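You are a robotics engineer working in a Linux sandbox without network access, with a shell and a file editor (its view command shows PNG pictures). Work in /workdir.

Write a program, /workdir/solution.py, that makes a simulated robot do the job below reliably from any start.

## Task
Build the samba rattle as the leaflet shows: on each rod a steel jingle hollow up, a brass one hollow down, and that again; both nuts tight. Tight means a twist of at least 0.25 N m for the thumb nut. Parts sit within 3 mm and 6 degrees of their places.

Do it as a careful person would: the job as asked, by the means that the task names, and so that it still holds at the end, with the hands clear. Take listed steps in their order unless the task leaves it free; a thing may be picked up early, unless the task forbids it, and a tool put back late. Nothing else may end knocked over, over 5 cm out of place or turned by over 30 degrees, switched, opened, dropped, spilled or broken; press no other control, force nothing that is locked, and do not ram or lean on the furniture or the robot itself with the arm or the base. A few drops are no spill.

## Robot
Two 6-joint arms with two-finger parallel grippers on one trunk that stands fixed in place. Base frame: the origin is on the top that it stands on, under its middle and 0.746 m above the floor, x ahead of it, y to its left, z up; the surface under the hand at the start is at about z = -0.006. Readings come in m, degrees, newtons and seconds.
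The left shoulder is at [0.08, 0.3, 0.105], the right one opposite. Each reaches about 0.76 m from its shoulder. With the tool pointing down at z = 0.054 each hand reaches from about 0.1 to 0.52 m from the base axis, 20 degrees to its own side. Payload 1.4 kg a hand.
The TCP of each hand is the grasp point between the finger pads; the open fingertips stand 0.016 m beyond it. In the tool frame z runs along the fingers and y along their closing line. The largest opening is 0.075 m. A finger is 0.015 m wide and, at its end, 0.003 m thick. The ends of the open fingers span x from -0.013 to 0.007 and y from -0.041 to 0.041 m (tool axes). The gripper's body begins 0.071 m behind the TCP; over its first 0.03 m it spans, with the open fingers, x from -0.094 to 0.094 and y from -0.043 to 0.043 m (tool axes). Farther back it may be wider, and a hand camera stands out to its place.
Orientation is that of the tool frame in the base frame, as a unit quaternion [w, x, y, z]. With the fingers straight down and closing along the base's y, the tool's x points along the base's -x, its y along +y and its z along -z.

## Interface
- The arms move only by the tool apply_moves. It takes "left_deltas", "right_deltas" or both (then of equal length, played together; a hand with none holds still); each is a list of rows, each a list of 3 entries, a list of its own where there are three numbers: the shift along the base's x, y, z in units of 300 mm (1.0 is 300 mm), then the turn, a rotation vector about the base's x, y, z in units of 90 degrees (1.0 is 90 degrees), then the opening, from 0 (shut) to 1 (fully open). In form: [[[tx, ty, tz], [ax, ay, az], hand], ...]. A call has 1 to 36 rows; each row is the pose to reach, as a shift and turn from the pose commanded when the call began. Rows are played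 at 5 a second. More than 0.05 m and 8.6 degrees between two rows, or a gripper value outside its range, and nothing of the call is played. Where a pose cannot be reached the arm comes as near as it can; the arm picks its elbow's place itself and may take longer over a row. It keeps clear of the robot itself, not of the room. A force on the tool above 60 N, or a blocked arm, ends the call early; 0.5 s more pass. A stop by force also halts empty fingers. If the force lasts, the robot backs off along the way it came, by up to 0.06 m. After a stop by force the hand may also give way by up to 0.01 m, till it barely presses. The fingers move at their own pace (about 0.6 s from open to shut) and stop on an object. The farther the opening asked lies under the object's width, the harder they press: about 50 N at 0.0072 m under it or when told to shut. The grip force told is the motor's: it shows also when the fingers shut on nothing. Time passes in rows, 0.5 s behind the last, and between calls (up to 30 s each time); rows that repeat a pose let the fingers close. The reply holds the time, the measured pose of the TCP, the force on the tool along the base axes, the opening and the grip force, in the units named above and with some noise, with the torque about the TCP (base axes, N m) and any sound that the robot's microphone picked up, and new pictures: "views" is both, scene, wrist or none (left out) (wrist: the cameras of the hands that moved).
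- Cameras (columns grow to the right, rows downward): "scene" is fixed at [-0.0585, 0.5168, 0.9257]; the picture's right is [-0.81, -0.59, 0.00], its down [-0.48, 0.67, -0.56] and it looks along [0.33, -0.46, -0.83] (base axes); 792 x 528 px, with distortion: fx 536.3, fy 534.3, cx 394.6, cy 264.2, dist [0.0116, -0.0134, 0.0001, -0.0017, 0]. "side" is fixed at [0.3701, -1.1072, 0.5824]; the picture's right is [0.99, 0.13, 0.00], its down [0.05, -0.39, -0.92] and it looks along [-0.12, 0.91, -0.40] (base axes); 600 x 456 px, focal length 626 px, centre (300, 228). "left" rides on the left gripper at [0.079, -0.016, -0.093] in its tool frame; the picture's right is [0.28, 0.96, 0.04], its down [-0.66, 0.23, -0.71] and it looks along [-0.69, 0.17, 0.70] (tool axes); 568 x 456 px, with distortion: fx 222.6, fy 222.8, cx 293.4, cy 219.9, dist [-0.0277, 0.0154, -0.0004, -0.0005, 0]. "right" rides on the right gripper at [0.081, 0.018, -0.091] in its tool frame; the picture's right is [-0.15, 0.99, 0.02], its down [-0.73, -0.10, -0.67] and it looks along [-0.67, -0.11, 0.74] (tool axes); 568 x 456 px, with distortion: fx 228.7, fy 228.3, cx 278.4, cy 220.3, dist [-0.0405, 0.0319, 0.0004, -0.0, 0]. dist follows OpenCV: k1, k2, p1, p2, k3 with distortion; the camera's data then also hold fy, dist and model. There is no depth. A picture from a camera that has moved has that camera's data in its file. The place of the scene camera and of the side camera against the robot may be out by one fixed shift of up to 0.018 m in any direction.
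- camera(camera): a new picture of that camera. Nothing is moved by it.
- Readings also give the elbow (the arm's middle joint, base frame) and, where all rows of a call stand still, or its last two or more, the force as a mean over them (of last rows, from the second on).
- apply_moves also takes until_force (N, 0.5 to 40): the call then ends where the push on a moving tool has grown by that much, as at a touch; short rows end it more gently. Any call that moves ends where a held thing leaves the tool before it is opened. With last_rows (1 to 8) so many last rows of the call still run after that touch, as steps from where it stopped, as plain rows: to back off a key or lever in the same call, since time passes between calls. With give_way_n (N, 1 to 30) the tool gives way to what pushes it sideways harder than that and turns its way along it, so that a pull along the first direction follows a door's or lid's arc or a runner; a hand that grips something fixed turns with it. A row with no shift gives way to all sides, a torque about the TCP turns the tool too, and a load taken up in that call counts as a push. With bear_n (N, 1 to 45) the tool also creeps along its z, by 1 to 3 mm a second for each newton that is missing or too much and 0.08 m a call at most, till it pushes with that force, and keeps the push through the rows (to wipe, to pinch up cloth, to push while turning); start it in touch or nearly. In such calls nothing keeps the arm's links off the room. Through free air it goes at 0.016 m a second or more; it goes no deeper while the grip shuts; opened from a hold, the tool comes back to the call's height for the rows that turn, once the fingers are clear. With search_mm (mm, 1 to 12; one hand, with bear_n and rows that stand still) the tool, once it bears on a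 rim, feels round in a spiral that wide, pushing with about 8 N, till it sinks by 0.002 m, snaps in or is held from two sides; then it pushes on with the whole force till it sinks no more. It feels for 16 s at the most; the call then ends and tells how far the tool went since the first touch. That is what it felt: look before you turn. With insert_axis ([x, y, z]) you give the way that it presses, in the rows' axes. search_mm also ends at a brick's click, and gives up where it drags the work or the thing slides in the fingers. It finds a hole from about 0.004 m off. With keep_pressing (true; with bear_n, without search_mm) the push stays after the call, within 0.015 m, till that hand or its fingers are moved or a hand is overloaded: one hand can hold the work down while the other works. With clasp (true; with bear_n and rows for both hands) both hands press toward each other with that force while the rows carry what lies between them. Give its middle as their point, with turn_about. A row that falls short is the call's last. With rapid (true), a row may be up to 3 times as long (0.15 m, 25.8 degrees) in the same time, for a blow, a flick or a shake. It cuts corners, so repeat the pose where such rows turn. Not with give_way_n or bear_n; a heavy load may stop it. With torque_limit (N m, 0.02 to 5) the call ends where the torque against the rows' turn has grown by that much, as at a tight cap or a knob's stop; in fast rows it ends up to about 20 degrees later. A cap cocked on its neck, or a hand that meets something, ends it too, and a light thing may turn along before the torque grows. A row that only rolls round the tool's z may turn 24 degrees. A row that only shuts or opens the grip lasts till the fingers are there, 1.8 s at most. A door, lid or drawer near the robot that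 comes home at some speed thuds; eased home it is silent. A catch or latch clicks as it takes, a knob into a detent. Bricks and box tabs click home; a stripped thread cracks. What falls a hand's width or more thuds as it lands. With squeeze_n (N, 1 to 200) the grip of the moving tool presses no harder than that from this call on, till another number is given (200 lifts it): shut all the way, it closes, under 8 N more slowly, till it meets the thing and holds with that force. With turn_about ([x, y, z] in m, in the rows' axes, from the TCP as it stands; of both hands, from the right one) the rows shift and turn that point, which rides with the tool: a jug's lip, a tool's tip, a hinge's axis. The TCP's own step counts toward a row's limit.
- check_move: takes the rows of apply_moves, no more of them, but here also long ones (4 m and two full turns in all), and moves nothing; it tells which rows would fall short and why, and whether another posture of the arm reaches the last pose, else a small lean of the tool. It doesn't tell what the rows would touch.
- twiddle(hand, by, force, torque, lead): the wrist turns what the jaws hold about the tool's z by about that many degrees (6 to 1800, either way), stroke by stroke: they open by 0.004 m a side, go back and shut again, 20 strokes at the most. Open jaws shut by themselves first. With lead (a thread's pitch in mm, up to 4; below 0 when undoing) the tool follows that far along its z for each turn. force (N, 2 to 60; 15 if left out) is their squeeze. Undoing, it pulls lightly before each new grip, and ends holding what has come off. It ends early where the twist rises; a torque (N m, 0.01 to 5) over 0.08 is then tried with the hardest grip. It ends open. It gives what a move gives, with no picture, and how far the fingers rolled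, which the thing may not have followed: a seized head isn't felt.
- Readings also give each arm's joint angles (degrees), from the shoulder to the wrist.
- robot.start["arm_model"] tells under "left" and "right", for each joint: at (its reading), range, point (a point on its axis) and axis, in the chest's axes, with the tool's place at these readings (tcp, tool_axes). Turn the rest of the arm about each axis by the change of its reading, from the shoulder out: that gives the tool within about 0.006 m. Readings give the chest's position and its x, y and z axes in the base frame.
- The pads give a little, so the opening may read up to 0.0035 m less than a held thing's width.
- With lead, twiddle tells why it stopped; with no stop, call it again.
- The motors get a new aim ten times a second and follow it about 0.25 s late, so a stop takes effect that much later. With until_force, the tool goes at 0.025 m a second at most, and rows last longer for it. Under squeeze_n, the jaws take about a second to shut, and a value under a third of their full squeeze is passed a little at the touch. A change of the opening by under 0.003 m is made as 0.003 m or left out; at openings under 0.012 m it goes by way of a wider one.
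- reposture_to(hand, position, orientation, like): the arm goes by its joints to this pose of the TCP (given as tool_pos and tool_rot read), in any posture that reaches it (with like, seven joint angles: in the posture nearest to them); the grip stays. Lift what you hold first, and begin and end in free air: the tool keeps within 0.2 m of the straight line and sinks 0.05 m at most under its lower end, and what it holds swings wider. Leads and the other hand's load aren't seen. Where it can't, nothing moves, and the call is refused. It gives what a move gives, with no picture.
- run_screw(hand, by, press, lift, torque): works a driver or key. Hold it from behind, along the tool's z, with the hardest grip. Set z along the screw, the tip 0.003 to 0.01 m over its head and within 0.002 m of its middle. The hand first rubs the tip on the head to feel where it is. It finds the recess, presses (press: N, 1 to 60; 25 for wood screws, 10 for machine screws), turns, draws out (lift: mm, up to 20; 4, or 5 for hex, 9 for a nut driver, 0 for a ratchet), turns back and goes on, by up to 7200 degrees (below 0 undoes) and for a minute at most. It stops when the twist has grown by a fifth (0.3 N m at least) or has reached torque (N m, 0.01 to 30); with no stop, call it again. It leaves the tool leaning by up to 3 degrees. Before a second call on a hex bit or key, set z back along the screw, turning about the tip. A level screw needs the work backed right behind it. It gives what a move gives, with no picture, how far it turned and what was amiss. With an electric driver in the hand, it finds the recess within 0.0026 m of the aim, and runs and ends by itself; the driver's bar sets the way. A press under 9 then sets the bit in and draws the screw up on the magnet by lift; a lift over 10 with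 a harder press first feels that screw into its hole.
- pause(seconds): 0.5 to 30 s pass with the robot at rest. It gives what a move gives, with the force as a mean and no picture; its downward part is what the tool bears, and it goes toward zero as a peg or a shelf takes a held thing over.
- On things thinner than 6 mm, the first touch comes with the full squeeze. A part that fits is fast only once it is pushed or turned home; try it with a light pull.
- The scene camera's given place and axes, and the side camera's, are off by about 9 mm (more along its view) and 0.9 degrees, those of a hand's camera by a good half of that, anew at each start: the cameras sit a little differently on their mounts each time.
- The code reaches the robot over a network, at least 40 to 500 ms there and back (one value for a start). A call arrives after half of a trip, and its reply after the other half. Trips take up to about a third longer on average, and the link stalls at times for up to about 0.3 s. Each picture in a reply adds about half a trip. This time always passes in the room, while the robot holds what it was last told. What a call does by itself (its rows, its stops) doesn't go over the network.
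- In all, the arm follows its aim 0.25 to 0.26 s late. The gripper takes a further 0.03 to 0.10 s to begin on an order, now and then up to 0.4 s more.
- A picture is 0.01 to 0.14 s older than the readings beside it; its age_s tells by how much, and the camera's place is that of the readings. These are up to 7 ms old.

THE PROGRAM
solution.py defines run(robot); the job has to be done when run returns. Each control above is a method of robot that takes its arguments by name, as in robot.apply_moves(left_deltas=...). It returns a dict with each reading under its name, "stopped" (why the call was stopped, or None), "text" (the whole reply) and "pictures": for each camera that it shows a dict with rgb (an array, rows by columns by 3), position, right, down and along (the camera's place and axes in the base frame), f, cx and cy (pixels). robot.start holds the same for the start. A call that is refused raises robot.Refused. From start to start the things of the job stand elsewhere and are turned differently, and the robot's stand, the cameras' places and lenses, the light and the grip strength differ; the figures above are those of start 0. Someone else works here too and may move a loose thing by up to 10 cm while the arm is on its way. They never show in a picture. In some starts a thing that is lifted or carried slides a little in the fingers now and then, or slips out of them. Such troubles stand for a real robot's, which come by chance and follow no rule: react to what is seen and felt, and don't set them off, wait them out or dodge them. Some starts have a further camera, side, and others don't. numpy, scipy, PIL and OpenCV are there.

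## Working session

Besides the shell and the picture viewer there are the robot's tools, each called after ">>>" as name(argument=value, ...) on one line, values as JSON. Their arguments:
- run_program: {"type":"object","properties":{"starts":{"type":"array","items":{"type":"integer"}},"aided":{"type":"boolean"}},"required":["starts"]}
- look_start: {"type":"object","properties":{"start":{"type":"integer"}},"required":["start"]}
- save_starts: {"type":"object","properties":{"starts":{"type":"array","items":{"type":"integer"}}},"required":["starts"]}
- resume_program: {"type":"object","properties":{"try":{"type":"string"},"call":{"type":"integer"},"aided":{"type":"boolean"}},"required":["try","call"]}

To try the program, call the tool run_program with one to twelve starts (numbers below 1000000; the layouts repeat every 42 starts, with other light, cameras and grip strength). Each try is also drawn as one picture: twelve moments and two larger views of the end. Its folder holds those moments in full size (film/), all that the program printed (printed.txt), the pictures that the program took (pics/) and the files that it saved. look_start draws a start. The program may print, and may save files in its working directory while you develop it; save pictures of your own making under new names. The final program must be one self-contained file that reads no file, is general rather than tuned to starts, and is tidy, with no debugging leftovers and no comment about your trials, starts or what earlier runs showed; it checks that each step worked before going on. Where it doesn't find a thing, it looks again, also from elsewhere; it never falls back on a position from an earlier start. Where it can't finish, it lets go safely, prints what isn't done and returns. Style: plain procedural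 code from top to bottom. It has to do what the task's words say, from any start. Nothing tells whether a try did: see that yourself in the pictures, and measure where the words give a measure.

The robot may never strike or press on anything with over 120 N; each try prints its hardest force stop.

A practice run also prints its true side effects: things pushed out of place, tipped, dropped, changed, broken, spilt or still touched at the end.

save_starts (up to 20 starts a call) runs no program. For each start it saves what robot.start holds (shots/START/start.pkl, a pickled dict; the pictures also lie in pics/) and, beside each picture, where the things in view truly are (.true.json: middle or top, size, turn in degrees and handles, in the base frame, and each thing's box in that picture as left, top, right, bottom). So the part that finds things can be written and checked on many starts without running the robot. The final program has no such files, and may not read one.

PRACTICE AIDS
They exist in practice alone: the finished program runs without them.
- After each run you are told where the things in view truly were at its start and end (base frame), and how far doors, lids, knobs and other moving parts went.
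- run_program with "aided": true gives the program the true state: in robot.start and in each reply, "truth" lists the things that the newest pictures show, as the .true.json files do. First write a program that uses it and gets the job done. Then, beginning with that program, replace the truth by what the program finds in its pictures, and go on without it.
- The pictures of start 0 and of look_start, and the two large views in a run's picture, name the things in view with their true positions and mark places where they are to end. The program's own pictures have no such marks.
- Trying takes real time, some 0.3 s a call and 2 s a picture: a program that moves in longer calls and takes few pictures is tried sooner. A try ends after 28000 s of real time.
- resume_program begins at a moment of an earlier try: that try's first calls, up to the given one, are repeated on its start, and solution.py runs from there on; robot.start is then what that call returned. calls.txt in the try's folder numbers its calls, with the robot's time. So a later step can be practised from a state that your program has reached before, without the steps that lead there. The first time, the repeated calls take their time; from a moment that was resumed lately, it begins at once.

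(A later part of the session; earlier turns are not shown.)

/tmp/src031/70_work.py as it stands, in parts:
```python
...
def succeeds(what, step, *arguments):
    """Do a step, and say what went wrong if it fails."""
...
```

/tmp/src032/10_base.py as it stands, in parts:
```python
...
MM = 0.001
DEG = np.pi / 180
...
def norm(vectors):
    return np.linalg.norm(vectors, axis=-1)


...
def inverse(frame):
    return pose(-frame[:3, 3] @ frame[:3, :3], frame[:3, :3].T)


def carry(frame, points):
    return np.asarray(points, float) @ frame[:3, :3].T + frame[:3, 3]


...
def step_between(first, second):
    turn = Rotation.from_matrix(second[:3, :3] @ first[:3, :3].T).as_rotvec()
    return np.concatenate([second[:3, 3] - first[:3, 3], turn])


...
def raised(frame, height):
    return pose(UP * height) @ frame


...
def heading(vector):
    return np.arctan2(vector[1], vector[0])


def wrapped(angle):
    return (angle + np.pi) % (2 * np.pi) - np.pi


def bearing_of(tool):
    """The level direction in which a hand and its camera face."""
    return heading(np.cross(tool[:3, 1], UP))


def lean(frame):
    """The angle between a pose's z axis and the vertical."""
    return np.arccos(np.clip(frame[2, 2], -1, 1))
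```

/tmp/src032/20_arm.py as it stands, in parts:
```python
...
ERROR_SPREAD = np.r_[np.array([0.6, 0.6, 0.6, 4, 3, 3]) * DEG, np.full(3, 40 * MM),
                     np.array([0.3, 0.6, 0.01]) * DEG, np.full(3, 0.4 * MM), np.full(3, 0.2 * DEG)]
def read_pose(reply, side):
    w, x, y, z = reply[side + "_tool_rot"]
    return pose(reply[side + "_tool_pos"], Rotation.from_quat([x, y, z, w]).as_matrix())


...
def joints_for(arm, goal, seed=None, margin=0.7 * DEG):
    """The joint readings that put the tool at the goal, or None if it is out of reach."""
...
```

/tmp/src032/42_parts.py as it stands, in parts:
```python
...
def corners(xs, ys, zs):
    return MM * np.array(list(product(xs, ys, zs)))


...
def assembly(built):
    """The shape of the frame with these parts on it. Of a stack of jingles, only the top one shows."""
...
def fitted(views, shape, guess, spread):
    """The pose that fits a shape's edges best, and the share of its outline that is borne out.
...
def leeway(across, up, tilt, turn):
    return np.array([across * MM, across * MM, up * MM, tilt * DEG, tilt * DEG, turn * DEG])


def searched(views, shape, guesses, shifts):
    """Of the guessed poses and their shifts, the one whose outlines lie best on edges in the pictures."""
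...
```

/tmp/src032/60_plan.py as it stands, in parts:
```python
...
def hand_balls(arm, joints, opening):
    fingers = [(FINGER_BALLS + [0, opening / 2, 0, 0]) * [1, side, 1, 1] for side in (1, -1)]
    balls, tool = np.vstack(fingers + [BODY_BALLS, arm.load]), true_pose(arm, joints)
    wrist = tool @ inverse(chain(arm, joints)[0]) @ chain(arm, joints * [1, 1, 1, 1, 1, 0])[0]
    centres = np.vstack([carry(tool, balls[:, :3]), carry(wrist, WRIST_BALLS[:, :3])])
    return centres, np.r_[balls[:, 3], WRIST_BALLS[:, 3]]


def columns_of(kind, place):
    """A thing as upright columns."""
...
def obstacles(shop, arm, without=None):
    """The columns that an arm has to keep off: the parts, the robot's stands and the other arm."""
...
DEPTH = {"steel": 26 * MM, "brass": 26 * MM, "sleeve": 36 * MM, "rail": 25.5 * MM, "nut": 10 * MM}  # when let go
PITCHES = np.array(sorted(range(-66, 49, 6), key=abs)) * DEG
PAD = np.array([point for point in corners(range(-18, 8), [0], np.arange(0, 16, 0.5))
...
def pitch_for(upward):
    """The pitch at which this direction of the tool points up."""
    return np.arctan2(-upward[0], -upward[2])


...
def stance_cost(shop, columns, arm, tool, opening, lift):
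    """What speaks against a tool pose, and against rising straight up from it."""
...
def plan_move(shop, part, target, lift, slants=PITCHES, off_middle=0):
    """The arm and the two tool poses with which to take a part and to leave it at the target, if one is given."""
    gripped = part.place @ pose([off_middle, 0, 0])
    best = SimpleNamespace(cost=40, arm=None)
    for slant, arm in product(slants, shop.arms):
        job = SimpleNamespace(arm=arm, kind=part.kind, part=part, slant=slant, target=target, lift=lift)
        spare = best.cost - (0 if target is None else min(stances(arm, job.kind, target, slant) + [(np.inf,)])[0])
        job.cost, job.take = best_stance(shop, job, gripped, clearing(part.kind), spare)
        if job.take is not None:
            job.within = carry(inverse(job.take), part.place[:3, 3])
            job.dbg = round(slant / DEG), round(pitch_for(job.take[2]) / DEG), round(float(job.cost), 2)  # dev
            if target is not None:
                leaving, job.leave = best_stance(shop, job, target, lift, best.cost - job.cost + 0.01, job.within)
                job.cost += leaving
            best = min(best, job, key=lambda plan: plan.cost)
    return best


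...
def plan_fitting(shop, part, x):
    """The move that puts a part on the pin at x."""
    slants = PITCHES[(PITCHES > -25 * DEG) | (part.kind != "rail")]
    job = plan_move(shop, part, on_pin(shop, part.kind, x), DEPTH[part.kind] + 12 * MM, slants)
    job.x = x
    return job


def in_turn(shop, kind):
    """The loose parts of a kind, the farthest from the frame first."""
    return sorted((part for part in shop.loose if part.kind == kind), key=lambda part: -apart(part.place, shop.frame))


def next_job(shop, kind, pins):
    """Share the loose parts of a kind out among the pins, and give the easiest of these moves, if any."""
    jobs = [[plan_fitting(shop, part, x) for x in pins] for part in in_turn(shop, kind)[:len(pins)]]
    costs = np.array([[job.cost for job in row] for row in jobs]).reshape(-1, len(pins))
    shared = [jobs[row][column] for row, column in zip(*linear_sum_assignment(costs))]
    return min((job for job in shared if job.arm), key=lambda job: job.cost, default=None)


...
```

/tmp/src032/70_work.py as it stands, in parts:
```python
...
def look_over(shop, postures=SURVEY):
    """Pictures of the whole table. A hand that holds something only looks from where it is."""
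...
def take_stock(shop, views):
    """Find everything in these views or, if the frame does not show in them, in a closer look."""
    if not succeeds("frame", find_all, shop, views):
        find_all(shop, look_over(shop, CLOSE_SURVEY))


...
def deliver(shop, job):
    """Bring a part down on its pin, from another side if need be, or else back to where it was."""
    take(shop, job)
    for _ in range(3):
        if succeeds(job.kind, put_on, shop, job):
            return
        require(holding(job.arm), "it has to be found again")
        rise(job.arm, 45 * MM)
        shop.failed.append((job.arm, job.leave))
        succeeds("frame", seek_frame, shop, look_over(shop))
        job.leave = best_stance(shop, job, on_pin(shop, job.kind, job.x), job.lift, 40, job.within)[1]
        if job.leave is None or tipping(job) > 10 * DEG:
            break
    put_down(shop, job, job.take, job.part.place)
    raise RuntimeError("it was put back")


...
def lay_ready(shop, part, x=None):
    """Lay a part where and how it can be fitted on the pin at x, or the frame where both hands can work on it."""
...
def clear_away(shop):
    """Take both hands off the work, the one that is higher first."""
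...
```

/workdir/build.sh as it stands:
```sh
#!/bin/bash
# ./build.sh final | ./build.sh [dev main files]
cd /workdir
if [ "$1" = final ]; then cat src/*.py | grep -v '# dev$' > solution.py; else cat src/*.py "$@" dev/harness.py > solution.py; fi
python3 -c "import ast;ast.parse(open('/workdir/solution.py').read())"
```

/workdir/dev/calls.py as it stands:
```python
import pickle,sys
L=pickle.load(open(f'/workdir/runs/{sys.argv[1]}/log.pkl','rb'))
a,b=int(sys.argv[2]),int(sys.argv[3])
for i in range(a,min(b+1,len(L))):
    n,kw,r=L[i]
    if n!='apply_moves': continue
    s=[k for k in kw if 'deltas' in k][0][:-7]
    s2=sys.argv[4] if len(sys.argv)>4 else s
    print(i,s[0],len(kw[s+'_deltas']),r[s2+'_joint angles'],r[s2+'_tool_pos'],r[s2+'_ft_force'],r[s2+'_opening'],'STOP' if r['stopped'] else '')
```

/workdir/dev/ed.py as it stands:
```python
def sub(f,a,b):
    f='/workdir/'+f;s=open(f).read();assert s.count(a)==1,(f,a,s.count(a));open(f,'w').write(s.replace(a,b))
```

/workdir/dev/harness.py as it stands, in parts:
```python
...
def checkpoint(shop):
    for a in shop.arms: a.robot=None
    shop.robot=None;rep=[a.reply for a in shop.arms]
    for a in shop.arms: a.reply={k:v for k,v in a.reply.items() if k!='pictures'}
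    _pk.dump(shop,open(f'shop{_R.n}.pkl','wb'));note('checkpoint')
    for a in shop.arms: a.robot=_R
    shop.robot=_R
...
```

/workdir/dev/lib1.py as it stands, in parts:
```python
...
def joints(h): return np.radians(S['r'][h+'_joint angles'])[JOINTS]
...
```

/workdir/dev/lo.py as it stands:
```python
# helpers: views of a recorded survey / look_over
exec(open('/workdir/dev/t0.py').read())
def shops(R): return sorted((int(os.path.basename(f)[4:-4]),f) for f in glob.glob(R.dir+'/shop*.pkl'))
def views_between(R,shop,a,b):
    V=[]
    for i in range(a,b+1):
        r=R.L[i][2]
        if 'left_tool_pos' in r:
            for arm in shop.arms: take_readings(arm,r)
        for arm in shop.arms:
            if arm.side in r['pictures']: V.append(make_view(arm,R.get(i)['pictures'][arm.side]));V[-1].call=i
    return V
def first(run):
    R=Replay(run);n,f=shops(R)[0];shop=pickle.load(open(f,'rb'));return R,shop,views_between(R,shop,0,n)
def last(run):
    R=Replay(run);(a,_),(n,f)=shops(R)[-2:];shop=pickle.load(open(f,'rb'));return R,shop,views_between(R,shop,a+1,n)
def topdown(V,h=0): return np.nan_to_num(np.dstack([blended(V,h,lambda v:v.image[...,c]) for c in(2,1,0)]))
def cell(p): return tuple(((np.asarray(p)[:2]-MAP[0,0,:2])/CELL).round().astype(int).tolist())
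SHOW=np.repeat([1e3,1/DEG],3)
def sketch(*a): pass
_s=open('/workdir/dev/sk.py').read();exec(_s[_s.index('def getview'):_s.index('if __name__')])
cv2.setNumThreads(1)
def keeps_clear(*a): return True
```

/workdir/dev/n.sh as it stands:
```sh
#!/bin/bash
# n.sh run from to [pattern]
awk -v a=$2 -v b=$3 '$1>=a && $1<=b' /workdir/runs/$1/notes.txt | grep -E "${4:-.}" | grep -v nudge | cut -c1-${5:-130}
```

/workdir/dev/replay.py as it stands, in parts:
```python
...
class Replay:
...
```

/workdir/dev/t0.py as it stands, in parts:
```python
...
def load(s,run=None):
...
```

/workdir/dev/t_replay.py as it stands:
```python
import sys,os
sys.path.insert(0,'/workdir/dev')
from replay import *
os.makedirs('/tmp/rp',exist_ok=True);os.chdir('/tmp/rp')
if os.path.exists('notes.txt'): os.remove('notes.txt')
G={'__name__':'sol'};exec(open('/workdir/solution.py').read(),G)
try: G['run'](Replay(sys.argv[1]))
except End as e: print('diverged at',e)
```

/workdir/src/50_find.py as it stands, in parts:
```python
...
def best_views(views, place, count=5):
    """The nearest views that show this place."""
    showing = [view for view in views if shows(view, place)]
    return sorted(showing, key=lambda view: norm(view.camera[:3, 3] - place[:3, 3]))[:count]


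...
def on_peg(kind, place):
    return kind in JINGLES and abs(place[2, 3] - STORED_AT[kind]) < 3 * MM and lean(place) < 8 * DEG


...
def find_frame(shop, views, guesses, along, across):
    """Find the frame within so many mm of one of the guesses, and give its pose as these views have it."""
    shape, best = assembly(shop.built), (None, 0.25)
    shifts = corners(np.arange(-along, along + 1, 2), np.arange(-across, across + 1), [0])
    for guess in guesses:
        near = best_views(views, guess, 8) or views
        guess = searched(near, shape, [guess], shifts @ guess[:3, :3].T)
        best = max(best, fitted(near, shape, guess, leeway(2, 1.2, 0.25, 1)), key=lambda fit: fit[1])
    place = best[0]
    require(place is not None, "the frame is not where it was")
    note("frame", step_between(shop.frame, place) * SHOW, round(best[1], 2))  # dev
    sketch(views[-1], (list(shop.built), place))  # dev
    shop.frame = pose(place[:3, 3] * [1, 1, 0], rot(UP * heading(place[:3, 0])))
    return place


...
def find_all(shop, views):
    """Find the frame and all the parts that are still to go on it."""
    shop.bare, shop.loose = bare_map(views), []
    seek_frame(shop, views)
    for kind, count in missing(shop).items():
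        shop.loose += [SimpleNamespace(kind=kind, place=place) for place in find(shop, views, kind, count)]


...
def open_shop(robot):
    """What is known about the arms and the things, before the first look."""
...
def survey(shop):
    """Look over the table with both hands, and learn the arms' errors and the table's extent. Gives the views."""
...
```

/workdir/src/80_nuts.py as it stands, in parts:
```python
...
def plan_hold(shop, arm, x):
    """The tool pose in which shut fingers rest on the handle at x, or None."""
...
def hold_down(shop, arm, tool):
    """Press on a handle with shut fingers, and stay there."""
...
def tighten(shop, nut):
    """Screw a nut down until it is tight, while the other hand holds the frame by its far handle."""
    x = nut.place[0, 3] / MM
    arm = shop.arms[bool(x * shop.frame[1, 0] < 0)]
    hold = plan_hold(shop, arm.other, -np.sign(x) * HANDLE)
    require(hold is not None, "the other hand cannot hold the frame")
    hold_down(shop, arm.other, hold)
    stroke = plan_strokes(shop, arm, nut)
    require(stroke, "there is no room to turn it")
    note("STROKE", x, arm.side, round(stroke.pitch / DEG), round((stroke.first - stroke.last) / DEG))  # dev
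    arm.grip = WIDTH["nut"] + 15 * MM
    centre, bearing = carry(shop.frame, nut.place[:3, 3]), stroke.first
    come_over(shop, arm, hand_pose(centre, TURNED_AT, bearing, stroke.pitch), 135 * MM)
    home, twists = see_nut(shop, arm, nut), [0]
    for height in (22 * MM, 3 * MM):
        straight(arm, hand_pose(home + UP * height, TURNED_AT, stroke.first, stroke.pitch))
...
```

View /tmp/a.png

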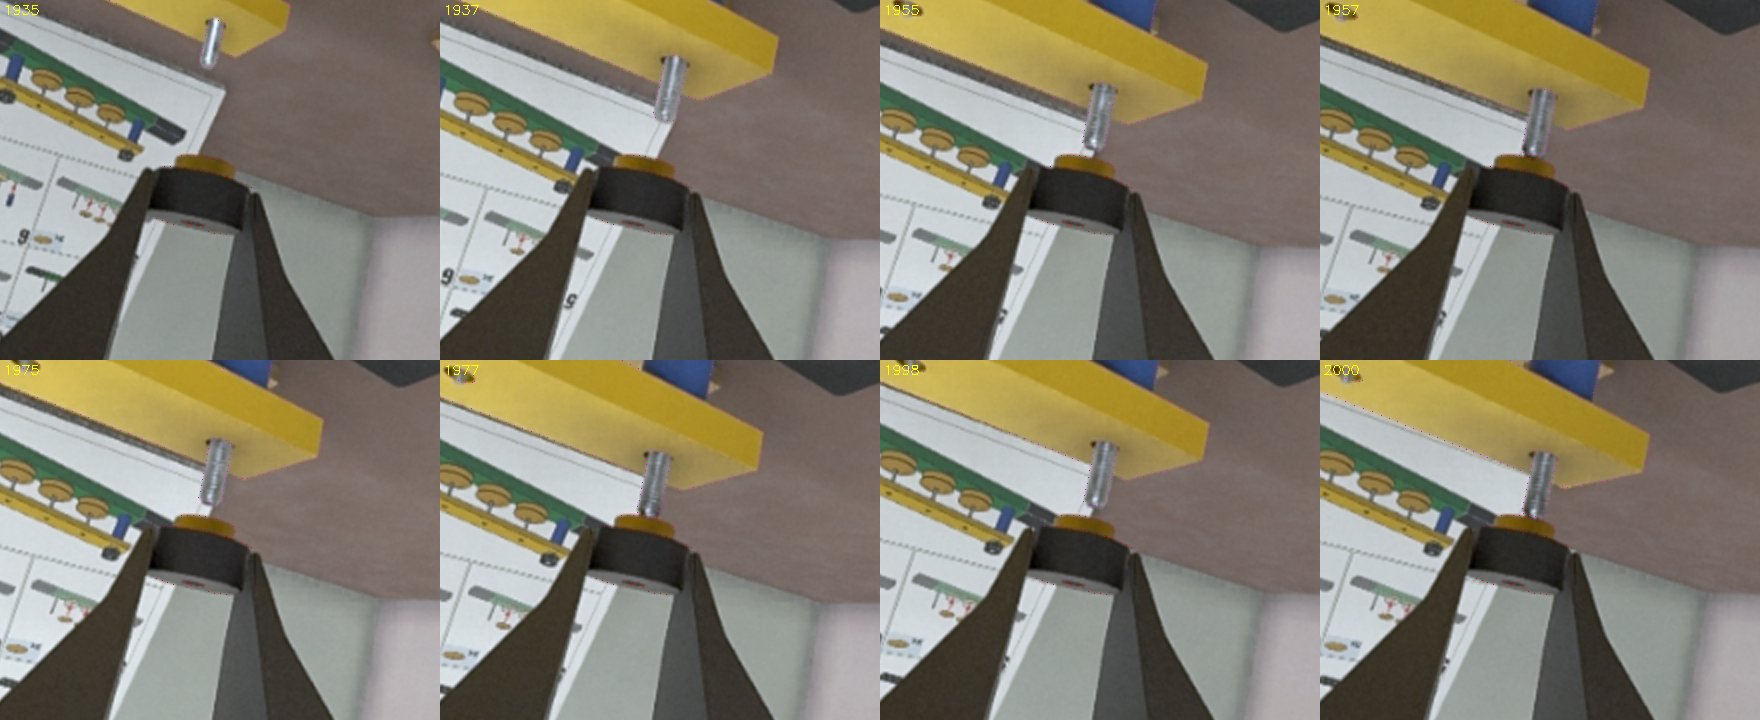

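```bash
cd /workdir; dev/n.sh 032_start243 0 2000 'PLAN brass|TROUB' 80 | head -12; n=$(grep -m1 TROUB runs/032_start243/notes.txt | cut -d' ' -f1); dev/n.sh 032_start243 $((n-25)) $((n+110)) 'frame|held|miss|sunk|TROUB' 80 | head -30; python3 dev/sk.py 032_start243 3 1 $(grep -m3 TROUB runs/032_start243/notes.txt | cut -d' ' -f1)
```

```text
179 PLAN brass 0 right (6, 6, 0.04)
240 PLAN brass 56 right (12, 12, 0.08)
253 TROUBLE the frame is not where it was
295 TROUBLE the frame is not where it was
335 TROUBLE the frame is not where it was
380 TROUBLE it was put back
448 TROUBLE it is not on the frame
491 PLAN brass -56 right (-6, -6, 0.09)
522 TROUBLE it is not down
587 PLAN brass 56 right (24, 24, 0.4)
752 PLAN brass 0 right (0, 0, 0.0)
785 PLAN brass -56 right (6, 6, 0.02)
251 held [-3.01  0.02 -0.03 -1.66  0.1   0.34] 4.9 0.66
251 frame [ 9.48  0.8   3.89 -0.02 -1.38 -0.17] 0.59
253 held [-2.49  0.09 -0.73 -1.7   0.53  0.36] 2.4 0.66
253 TROUBLE the frame is not where it was
292 frame [-11.91  -3.36  -0.15   0.15  -0.1   -0.01] 0.81
295 held [-3.16 -0.03  0.15 -1.61 -0.05  0.35] 7.4 0.71
295 TROUBLE the frame is not where it was
330 frame [ 0.3   0.26  0.06  0.08 -0.12  0.03] 0.77
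333 held [-3.16 -0.03  0.15 -1.61 -0.05  0.35] 4.2 0.69
333 frame [ 9.35  3.12  3.53  0.04  0.   -0.18] 0.76
335 held [-3.16 -0.03  0.15 -1.61 -0.05  0.35] 2.1 0.67
335 TROUBLE the frame is not where it was
```

```bash
cd /workdir; python3 dev/sk.py 032_start243 3 1 251 253 295 333 335 $(dev/n.sh 032_start243 179 240 sunk | head -1 | cut -d' ' -f1); python3 dev/calls.py 032_start243 249 254;python3 dev/calls.py 032_start243 293 296;  dev/n.sh 032_start243 179 240 'frame' | head -5; python3 - <<'E'
import pickle,numpy as np,glob
np.set_printoptions(precision=2,suppress=True,linewidth=200)
for r in('032_start243','031_start201','028_start159'):
    f=sorted(glob.glob(f'runs/{r}/shop*.pkl'),key=lambda f:int(f.split('shop')[1][:-4]))[0]
    s=pickle.load(open(f,'rb'))
    for a in s.arms: print(r,a.side,np.degrees(a.errors[:6]),a.errors[6:9]*1e3,np.degrees(a.errors[9:12]))
E
```

```text
249 r 5 [-4.6, -10.1, 0.0, 105.5, 66.7, 91.0, -2.4] [0.3142, -0.3253, 0.1598] [0.6, -0.3, -2.1] 0.0423 
250 r 18 [58.2, 47.1, 0.0, 29.9, 79.4, 88.3, -13.8] [0.3259, 0.1179, 0.1607] [-2.3, -2.5, -2.3] 0.0411 
252 r 12 [57.4, 47.7, 0.0, 44.0, 70.7, 88.0, -14.6] [0.3307, 0.1136, 0.0934] [-1.3, -1.9, -0.3] 0.0411 
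254 r 5 [57.1, 51.9, 0.0, 28.3, 79.6, 87.8, -15.1] [0.3369, 0.1191, 0.1288] [-1.9, -3.0, -1.3] 0.0411 
293 r 12 [22.7, 17.0, 0.0, 64.6, 81.8, 86.8, -22.7] [0.396, -0.168, 0.2102] [-3.8, -1.6, -4.5] 0.0411 
294 r 11 [58.6, 46.5, 0.0, 30.0, 79.3, 82.8, -42.4] [0.331, 0.1269, 0.1679] [0.7, 1.6, 0.7] 0.0411 
193 frame [ 3.25  2.66  2.63  0.19  0.11 -0.19] 0.79
195 frame [-2.24 -0.74  0.97  0.31  0.27  0.26] 0.77
201 frame [-0.06  0.11  1.36  0.34  0.22 -0.01] 0.73
203 frame [-0.46 -0.36  0.91  0.25  0.72  0.06] 0.81
208 frame [2.25 0.88 3.1  0.06 0.41 0.23] 0.79
032_start243 left [-0.17  0.4   0.12 -2.   -1.42  1.12] [-4.49  3.45  2.72] [-0.02 -0.63  0.  ]
032_start243 right [ 0.12 -1.38  2.78  5.05 -0.6   2.47] [31.35 -1.67  0.26] [ 0.36 -0.22  0.  ]
031_start201 left [-0.18  0.41 -0.06 -1.9  -1.39  1.18] [-4.86  3.6   2.18] [-0.09 -0.59  0.  ]
031_start201 right [ 0.21 -1.27  3.36  4.47 -0.59  2.36] [31.76 -2.94  2.75] [ 0.32 -0.44  0.  ]
028_start159 left [-0.17  0.04  0.19 -1.92 -1.39  1.14] [-4.65  4.    3.32] [-0.05 -0.41  0.  ]
028_start159 right [ 0.09 -1.11  3.9   3.87 -0.67  2.45] [30.28 -2.89  6.25] [ 0.33 -0.5   0.  ]
```

View /tmp/a.png

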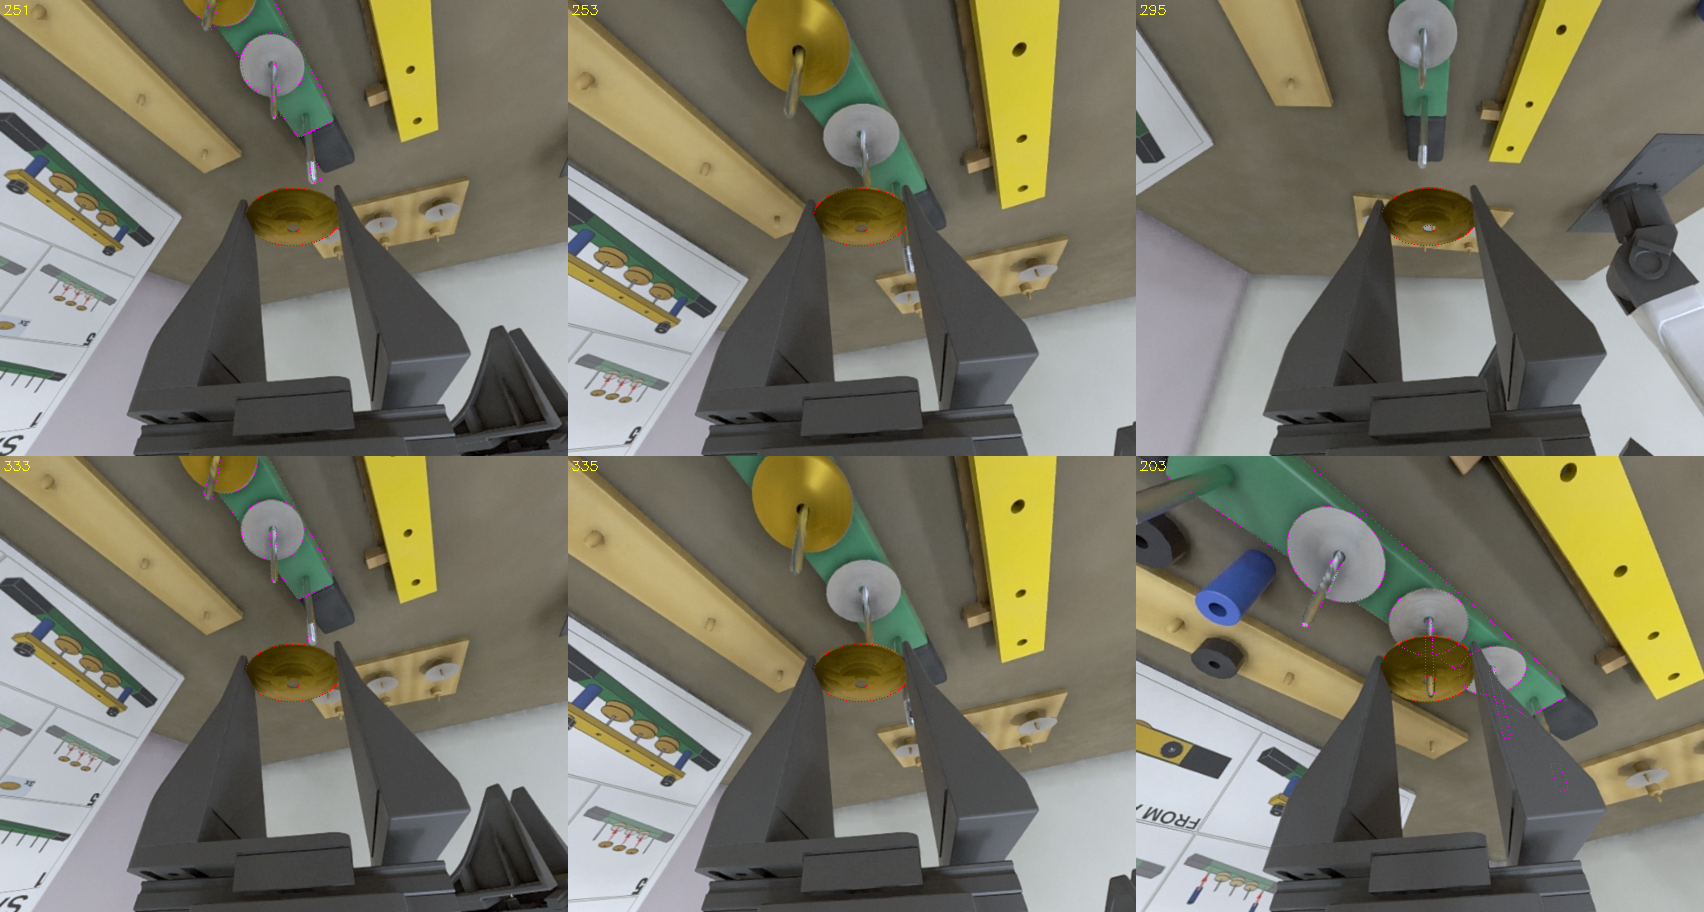

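```bash
cd /workdir; cat > /tmp/t.py <<'E'
import pickle,numpy as np,glob,re
np.set_printoptions(precision=1,suppress=True,linewidth=200)
E={}
for d in sorted(glob.glob('runs/02[6-9]*')+glob.glob('runs/03*')):
    f=sorted(glob.glob(d+'/shop*.pkl'),key=lambda f:int(f.split('shop')[1][:-4]))[0]
    s=pickle.load(open(f,'rb'));L=int(d.split('start')[1])%42
    J={'left':[],'right':[]};side=None
    for l in open(d+'/notes.txt'):
        w=l.split()
        if w[1]=='PLAN': side=w[4]
        if w[1] in('STROKE','TROUBLE'): side=None
        if w[1]=='frame' and side: J[side].append(np.hypot(*[float(x) for x in re.findall(r'-?\d+\.?\d*(?:e[-+]\d+)?',l)[1:3]]))
    for a in s.arms: E.setdefault((L,a.side),[]).append(np.r_[np.degrees(a.errors[:6]),np.percentile(J[a.side] or [0],[50,90])])
R=sorted(((np.mean(v,axis=0),k) for k,v in E.items()),key=lambda r:-r[0][-1])
for v,k in R[:8]: print(k,v)
print()
for v,k in sorted(R,key=lambda r:-abs(r[0][2]-0.5))[:5]: print(k,v)
print(np.std([v for v,k in R],axis=0),np.median([v for v,k in R],axis=0))
E
python3 /tmp/t.py; cat > /tmp/t2.py <<'E'
exec(open('/workdir/dev/lo.py').read())
def note(*a): pass
run='032_start243'
for sp in (0.6,3):
    ERROR_SPREAD[:3]=np.array([0.6,sp,sp])*DEG
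    R=Replay(run);shop=open_shop(R);V=survey(shop);find_all(shop,V);a=shop.arms[1]
    print(sp,a.errors[:6]/DEG,a.errors[6:9]/MM,a.errors[9:12]/DEG,np.abs(shop.arms[0].dbg[-1]).mean());f0=shop.frame.copy()
    shop.built=pickle.load(open(R.dir+'/shop448.pkl','rb')).built
    for v in views_between(R,shop,179,336):
        if v.call in(193,195,201,208,251,253,295,333,335):
            shop.frame=f0;p=find_frame(shop,[v],[f0],16,16);print(v.call,v.joints[:3]/DEG,step_between(f0,p)*SHOW)
E
python3 /tmp/t2.py
```

```text
(33, 'right') [ 0.1 -1.3  3.3  4.5 -0.6  2.4  1.1  4.3]
(7, 'right') [ 0.8 -0.1  0.6 -0.7  2.3  1.   1.2  4.2]
(30, 'right') [ 0.1  0.2  0.8 -2.9 -2.  -1.8  1.   3.1]
(1, 'right') [ 0.4  0.8  1.2 -6.4 -0.5  2.5  0.8  2.8]
(6, 'right') [ 0.2 -0.1  1.8  4.6 -1.4  0.9  0.7  2.5]
(40, 'left') [ 0.3  0.8  0.2 -4.1  1.5  1.   0.7  2.4]
(29, 'left') [-0.4  0.7  0.9 -5.  -2.7  4.2  1.   2.2]
(5, 'right') [ 0.2  0.   1.4 -6.9  0.8 -0.4  0.9  2.1]

(33, 'right') [ 0.1 -1.3  3.3  4.5 -0.6  2.4  1.1  4.3]
(6, 'right') [ 0.2 -0.1  1.8  4.6 -1.4  0.9  0.7  2.5]
(23, 'left') [-0.4 -0.1  1.8  4.  -0.8 -2.4  0.8  2. ]
(19, 'right') [-0.2  0.   1.6 -2.9 -3.1 -0.5  0.   0. ]
(15, 'right') [-0.2  0.2  1.4  2.  -1.1  4.1  0.8  1.6]
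[0.3 0.4 0.5 2.6 1.3 2.3 0.2 0.7] [ 0.1  0.3  0.6  0.4 -0.1  0.9  0.6  1.6]
0.6 [ 0.12 -1.38  2.78  5.05 -0.6   2.47] [31.35 -1.67  0.26] [ 0.36 -0.22  0.  ] 0.1586602082650136
193 [53.94 36.99 47.12] [ 3.93  1.32  2.53  0.2   0.08 -0.13]
195 [53.94 39.05 58.43] [ 1.42  0.37  1.33  0.2   0.47 -0.  ]
201 [53.94 40.49 58.12] [ 1.45  0.51  1.7   0.27  0.47 -0.1 ]
208 [53.94 43.29 37.94] [3.24 1.13 3.07 0.08 0.41 0.36]
251 [58.03 47.05 29.95] [12.92  2.31  3.05  0.27  0.23  0.08]
253 [57.57 47.67 44.  ] [ 2.04  0.22  3.71 -0.25  0.08 -0.15]
295 [58.41 46.45 30.  ] [14.81  0.75  3.73  0.28 -0.1   0.2 ]
333 [58.32 46.16 31.63] [10.67  2.04  3.25  0.16  0.11  0.06]
335 [57.37 46.5  45.41] [ 1.24  0.48  3.51 -0.14  0.14 -0.17]
3 [ 0.38 -2.46  7.06  1.52 -0.55  2.63] [32.98 -2.63 14.65] [ 0.2  -0.11  0.  ] 0.15985937010617893
193 [53.94 36.99 47.12] [ 4.97  5.06  2.56  0.38  0.09 -0.09]
195 [53.94 39.05 58.43] [-0.67 -0.88  3.91  0.25  0.85  0.04]
201 [53.94 40.49 58.12] [-0.72 -0.86  4.07  0.4   0.68  0.1 ]
208 [53.94 43.29 37.94] [3.94 4.37 5.26 0.21 0.3  0.19]
251 [58.03 47.05 29.95] [15.44 10.16  2.31  0.15  0.06 -0.11]
253 [57.57 47.67 44.  ] [1.56 1.28 5.6  0.02 0.05 0.16]
295 [58.41 46.45 30.  ] [15.14  5.1   6.47  0.5  -0.26 -0.22]
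333 [58.32 46.16 31.63] [11.39  5.36  7.05  0.32  0.15  0.14]
335 [57.37 46.5  45.41] [0.45 1.09 5.84 0.06 0.14 0.04]
```

```bash
cd /workdir; cat > /tmp/t.py <<'E'
exec(open('/workdir/dev/lo.py').read())
first_=True
for d in sorted(glob.glob('/workdir/runs/03[12]*')):
    L=pickle.load(open(d+'/log.pkl','rb'));M={};last=L[0][2];out=[]
    for s in('left','right'): M[s]=carry(inverse(read_pose(last,s)),last['pictures'][s]['position'])
    for i,(n,kw,r) in enumerate(L):
        if n=='apply_moves': last=r
        if n=='camera' and kw['camera'] in M:
            if first_: print(r.keys(),r['pictures'][kw['camera']].keys());first_=False
            s=kw['camera'];e=(np.array(r['pictures'][s]['position'])-carry(read_pose(last,s),M[s]))*1e3
            out.append((round(float(norm(e)),1),i,round(last[s+'_joint angles'][3])))
    out.sort(reverse=True);print(d[-3:],len(out),sum(o[0]>1 for o in out),out[:4])
E
python3 /tmp/t.py; python3 dev/aims.py 032_start243 249 254
```

```text
dict_keys(['stopped', 'text', 'taken', 'truth', 'pictures']) dict_keys(['position', 'right', 'down', 'along', 'f', 'cx', 'cy', 'fy', 'dist', 'model', 'age_s'])
170 267 0 [(0.9, 249, 44), (0.8, 1207, 111), (0.8, 299, 38), (0.7, 1934, 91)]
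177 233 0 [(0.8, 1451, 98), (0.8, 631, 77), (0.7, 1425, 99), (0.7, 1183, 89)]
181 544 3 [(1.3, 1359, 98), (1.1, 1927, 80), (1.1, 699, 44), (1.0, 2134, 69)]
188 226 2 [(1.1, 882, 105), (1.1, 83, 61), (0.8, 34, 98), (0.7, 1463, 102)]
192 229 0 [(0.9, 387, 32), (0.8, 1504, 136), (0.7, 1920, 78), (0.7, 1916, 99)]
195 234 0 [(0.8, 259, 45), (0.8, 77, 88), (0.7, 1154, 81), (0.7, 671, 96)]
199 241 1 [(1.3, 275, 44), (1.0, 581, 51), (0.9, 1203, 68), (0.9, 180, 41)]
200 239 3 [(1.1, 1239, 88), (1.1, 578, 87), (1.1, 277, 36), (1.0, 971, 116)]
201 409 2 [(1.2, 286, 54), (1.1, 755, 57), (1.0, 638, 105), (0.9, 1410, 92)]
205 232 0 [(1.0, 1132, 94), (1.0, 680, 115), (1.0, 533, 40), (1.0, 86, 66)]
212 235 2 [(1.2, 827, 53), (1.2, 504, 105), (1.0, 172, 82), (0.9, 186, 99)]
220 193 1 [(1.1, 9, 93), (0.8, 1159, 64), (0.8, 13, 99), (0.7, 990, 74)]
222 502 0 [(0.9, 1752, 47), (0.8, 3217, 63), (0.8, 3040, 102), (0.8, 3020, 78)]
223 244 1 [(1.1, 1161, 77), (0.9, 1129, 76), (0.9, 670, 88), (0.9, 394, 101)]
231 217 0 [(0.9, 540, 76), (0.8, 787, 68), (0.8, 715, 81), (0.8, 427, 117)]
236 225 0 [(1.0, 1285, 128), (1.0, 989, 88), (1.0, 691, 107), (1.0, 117, 122)]
239 340 4 [(1.6, 3156, 82), (1.3, 15, 89), (1.2, 1263, 73), (1.1, 4428, 100)]
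240 225 0 [(0.8, 944, 58), (0.7, 797, 70), (0.7, 374, 99), (0.7, 102, 96)]
243 318 4 [(1.2, 1129, 67), (1.2, 285, 82), (1.1, 395, 79), (1.1, 193, 47)]
265 189 1 [(1.1, 542, 47), (1.0, 27, 110), (0.9, 1338, 76), (0.9, 771, 70)]
249 r 5 343.6 [-10.95 104.9   66.86] [ 0.04 -0.84 -0.59  0.16  0.01  0.25] [ 0.33  0.29 -0.69] 
250 r 18 348.0 [47.63 29.82 80.15] [ 0.27  0.55 -0.13  0.65 -0.21 -0.26] [0.61 0.72 4.12] 
252 r 12 351.7 [48.37 44.32 70.3 ] [-0.34  0.67  0.32 -0.4  -0.2  -0.33] [0.13 0.38 2.73] 
254 r 5 353.9 [53.1  26.92 82.99] [ 0.35  1.24 -1.37  3.37  0.22  0.59] [0.26 0.48 3.49] 
```

```bash
cd /workdir; python3 - <<'E'
exec(open('dev/ed.py').read())
sub('src/50_find.py','''    """Find the frame within so many mm of one of the guesses, and give its pose as these views have it."""
    shape, best = assembly(shop.built), (None, 0.25)
    shifts = corners(np.arange(-along, along + 1, 2), np.arange(-across, across + 1), [0])
    for guess in guesses:
        near = best_views(views, guess, 8) or views
        guess = searched(near, shape, [guess], shifts @ guess[:3, :3].T)
        best = max(best, fitted(near, shape, guess, leeway(2, 1.2, 0.25, 1)), key=lambda fit: fit[1])
''','''    """Find the frame within so many mm of a guess, or else a bit beyond. Gives its pose as these views have it."""
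    shape, best = assembly(shop.built), (None, 0.25)
    for x, y in (along, across), (along + 10, across + 10):
        shifts = corners(np.arange(-x, x + 1, 2), np.arange(-y, y + 1), [0])
        for guess in guesses:
            near = best_views(views, guess, 8) or views
            guess = searched(near, shape, [guess], shifts @ guess[:3, :3].T)
            best = max(best, fitted(near, shape, guess, leeway(2, 1.2, 0.25, 1)), key=lambda fit: fit[1])
        if best[0] is not None:
            break
''')
sub('src/80_nuts.py','''    hold_down(shop, arm.other, hold)
''','''    shop.failed.append((arm.other, hold))    # should it go wrong, the hand stands differently next time
    hold_down(shop, arm.other, hold)
''')
sub('src/60_plan.py','''    job.x = x
    return job
''','''    job.x = x
    if job.arm and part.kind == "nut" and job.slant > 38 * DEG:    # seen edge on, its hole cannot be aimed
        job.cost, job.arm = HOPELESS, None
    return job
''')
sub('src/60_plan.py','best = SimpleNamespace(cost=40, arm=None)','best = SimpleNamespace(cost=HOPELESS, arm=None)')
sub('src/60_plan.py','''PITCHES = np.array(''','''HOPELESS = 40    # the cost of a move that cannot be made
PITCHES = np.array(''')
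sub('src/70_work.py','job.lift, 40, job.within)','job.lift, HOPELESS, job.within)')
E
cat > /tmp/t.py <<'E'
exec(open('/workdir/dev/lo.py').read())
def note(*a): print(*a)
def clear(shop,arm,t):
    cols=np.vstack([columns_of(p.kind,shop.frame@p.place) for p in shop.built]);c,r=hand_balls(arm,joints_for(arm,t),13*MM)
    beside=norm(c[:,None,:2]-cols[:,:2])-cols[:,3];over=c[:,2:]-cols[:,2]
    g=(np.hypot(beside.clip(0),over.clip(0))+np.maximum(beside,over).clip(None,0)).min(axis=1)-r
    return round(g.min()*1e3),int(g.argmin())
R=Replay('032_start239');shop=pickle.load(open(shops(R)[-1][1],'rb'));arm=shop.arms[0]
for _ in range(4):
    t=plan_hold(shop,arm,158)
    if t is None: print(None);break
    print(round(pitch_for(t[2])/DEG),round(wrapped(heading(shop.frame[:3,3]-t[:3,3])-bearing_of(t))/DEG),clear(shop,arm,t),stance_cost(shop,obstacles(shop,arm),arm,raised(t,12*MM),0,20*MM));shop.failed.append((arm,t))
R=Replay('032_start222');print([n for n,f in shops(R)])
shop=pickle.load(open([f for n,f in shops(R) if n==2443][0],'rb'));shop.failed=[]
shop.frame=pickle.load(open([f for n,f in shops(R) if n<1900][-1],'rb')).frame
j=next_job(shop,'nut',[106]);print(j and j.dbg)
def take(*a): pass
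def put_down(shop,job,t,place): print(plan_fitting(shop,SimpleNamespace(kind='nut',place=place),106).dbg)
lay_ready(shop,in_turn(shop,'nut')[0],106)
E
python3 /tmp/t.py
cat > dev/m_lay.py <<'E'


def run(robot):
    shop=open_shop(robot);take_stock(shop,survey(shop));shop.pegs=[p.place for p in shop.loose if on_peg(p.kind,p.place)]
    checkpoint(shop)
    succeeds('nut',lay_ready,shop,in_turn(shop,'nut')[0],106);clear_away(shop)
    take_stock(shop,look_over(shop));checkpoint(shop)
    for p in in_turn(shop,'nut'):
        j=plan_fitting(shop,p,106);print(p.place[:3,3],lean(p.place)/DEG,j.arm and j.dbg)
E
./build.sh dev/m_lay.py
```

```text
18 -37 (1, 25) 0.2632737472169905
18 22 (3, 10) 0.3051658215774305
18 -37 (1, 25) 1.2632737472169906
18 22 (3, 10) 1.3051658215774304
[61, 181, 759, 862, 1793, 1855, 1882, 2443, 2736, 2950]
(36, 36, 1.84)
LAY nut left (36, 36, 1.84) [170.  30.  10.]
(0, 0, 0.07)
```

>>> run_program(starts=[222,180])

```text
start 222: the program ran to its end; ended at 231 s after 166 calls; force stops 0; side effects: none; picture: runs/033_start222/film.png
truly, at the start (base frame, m): rattle frame middle [0.32, 0.094, 0.035], turned -132.0 degrees; steel jingle middle [0.494, 0.481, 0.013], turned -157.0 degrees; steel jingle middle [0.539, 0.416, 0.013], turned 27.0 degrees; steel jingle middle [0.583, 0.352, 0.013], turned -161.0 degrees; steel jingle middle [0.428, 0.434, 0.013], turned 36.0 degrees; steel jingle middle [0.472, 0.372, 0.013], turned -163.0 degrees; steel jingle middle [0.516, 0.307, 0.013], turned -167.0 degrees; brass jingle middle [0.117, -0.051, 0.011], turned -140.0 degrees; brass jingle middle [0.166, -0.111, 0.011], turned 25.0 degrees; brass jingle middle [0.218, -0.17, 0.011], turned 32.0 degrees; brass jingle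 middle [0.056, -0.102, 0.011], turned 17.0 degrees; brass jingle middle [0.105, -0.163, 0.011], turned 47.0 degrees; brass jingle middle [0.156, -0.222, 0.011], turned -148.0 degrees; top rail middle [0.274, 0.214, 0.009], turned -135.0 degrees; spacer sleeve middle [0.249, 0.351, 0.013], turned 67.0 degrees; spacer sleeve middle [0.547, 0.101, 0.013], turned -154.0 degrees
truly, at the end (base frame, m): rattle frame middle [0.32, 0.094, 0.035], turned -132.0 degrees; steel jingle middle [0.494, 0.481, 0.013], turned -157.0 degrees; steel jingle middle [0.539, 0.416, 0.013], turned 27.0 degrees; steel jingle middle [0.583, 0.352, 0.013], turned -161.0 degrees; steel jingle middle [0.428, 0.434, 0.013], turned 36.0 degrees; steel jingle middle [0.472, 0.372, 0.013], turned -163.0 degrees; steel jingle middle [0.516, 0.307, 0.013], turned -167.0 degrees; brass jingle middle [0.117, -0.051, 0.011], turned -140.0 degrees; brass jingle middle [0.166, -0.111, 0.011], turned 25.0 degrees; brass jingle middle [0.218, -0.17, 0.011], turned 32.0 degrees; brass jingle middle [0.056, -0.102, 0.011], turned 17.0 degrees; brass jingle middle [0.105, -0.163, 0.011], turned 47.0 degrees; brass jingle middle [0.156, -0.222, 0.011], turned -148.0 degrees; top rail middle [0.274, 0.214, 0.009], turned -135.0 degrees; spacer sleeve middle [0.249, 0.351, 0.013], turned 67.0 degrees; spacer sleeve middle [0.547, 0.101, 0.013], turned -154.0 degrees
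[0.55 0.18 0.01] 0.009594869383104321 (18, 18, 0.25)
[0.17 0.04 0.01] 0.010049594871910296 (0, 0, 0.02)
cpu 41

start 180: the program ran to its end; ended at 267 s after 175 calls; force stops 0; side effects: none; picture: runs/033_start180/film.png
truly, at the start (base frame, m): rattle frame middle [0.32, 0.094, 0.035], turned -132.0 degrees; steel jingle middle [0.494, 0.481, 0.013], turned -157.0 degrees; steel jingle middle [0.539, 0.416, 0.013], turned 27.0 degrees; steel jingle middle [0.583, 0.352, 0.013], turned -161.0 degrees; steel jingle middle [0.428, 0.435, 0.013], turned 36.0 degrees; steel jingle middle [0.472, 0.372, 0.013], turned -163.0 degrees; steel jingle middle [0.516, 0.307, 0.013], turned -167.0 degrees; brass jingle middle [0.117, -0.051, 0.011], turned -140.0 degrees; brass jingle middle [0.166, -0.111, 0.011], turned 25.0 degrees; brass jingle middle [0.218, -0.17, 0.011], turned 32.0 degrees; brass jingle middle [0.056, -0.102, 0.011], turned 17.0 degrees; brass jingle middle [0.105, -0.163, 0.011], turned 47.0 degrees; brass jingle middle [0.156, -0.222, 0.011], turned -148.0 degrees; top rail middle [0.274, 0.214, 0.009], turned -135.0 degrees; spacer sleeve middle [0.249, 0.351, 0.013], turned 67.0 degrees; spacer sleeve middle [0.547, 0.101, 0.013], turned -154.0 degrees
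truly, at the end (base frame, m): rattle frame middle [0.32, 0.094, 0.035], turned -132.0 degrees; steel jingle middle [0.494, 0.481, 0.013], turned -157.0 degrees; steel jingle middle [0.539, 0.416, 0.013], turned 27.0 degrees; steel jingle middle [0.583, 0.352, 0.013], turned -161.0 degrees; steel jingle middle [0.428, 0.435, 0.013], turned 36.0 degrees; steel jingle middle [0.472, 0.372, 0.013], turned -163.0 degrees; steel jingle middle [0.516, 0.307, 0.013], turned -167.0 degrees; brass jingle middle [0.117, -0.051, 0.011], turned -140.0 degrees; brass jingle middle [0.166, -0.111, 0.011], turned 25.0 degrees; brass jingle middle [0.218, -0.17, 0.011], turned 32.0 degrees; brass jingle middle [0.056, -0.102, 0.011], turned 17.0 degrees; brass jingle middle [0.105, -0.163, 0.011], turned 47.0 degrees; brass jingle middle [0.156, -0.222, 0.011], turned -148.0 degrees; top rail middle [0.274, 0.214, 0.009], turned -135.0 degrees; spacer sleeve middle [0.249, 0.351, 0.013], turned 67.0 degrees; spacer sleeve middle [0.547, 0.101, 0.013], turned -154.0 degrees
[0.55 0.18 0.01] 0.007374654601215534 (18, 18, 0.2)
[0.17 0.04 0.01] 0.014397006410877352 (0, 0, 0.02)
cpu 64
```

```bash
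cd /workdir; cp -r src /tmp/src034; ./build.sh final; python3 dev/lint.py; awk 'length>120' solution.py; grep -cE 'note\(|sketch|dbg|checkpoint|SHOW|open\(|pickle|truth' solution.py; python3 dev/t_replay.py 032_start223 2>&1 | tail -3; cp solution.py /tmp/final034.py; md5sum solution.py
```

```text
unused top ['run']
attrs never read set() set()
0
brass: the hand did not get there
diverged at 648
19158534043abf68bdb2d4d1b00fe3fd  solution.py
```

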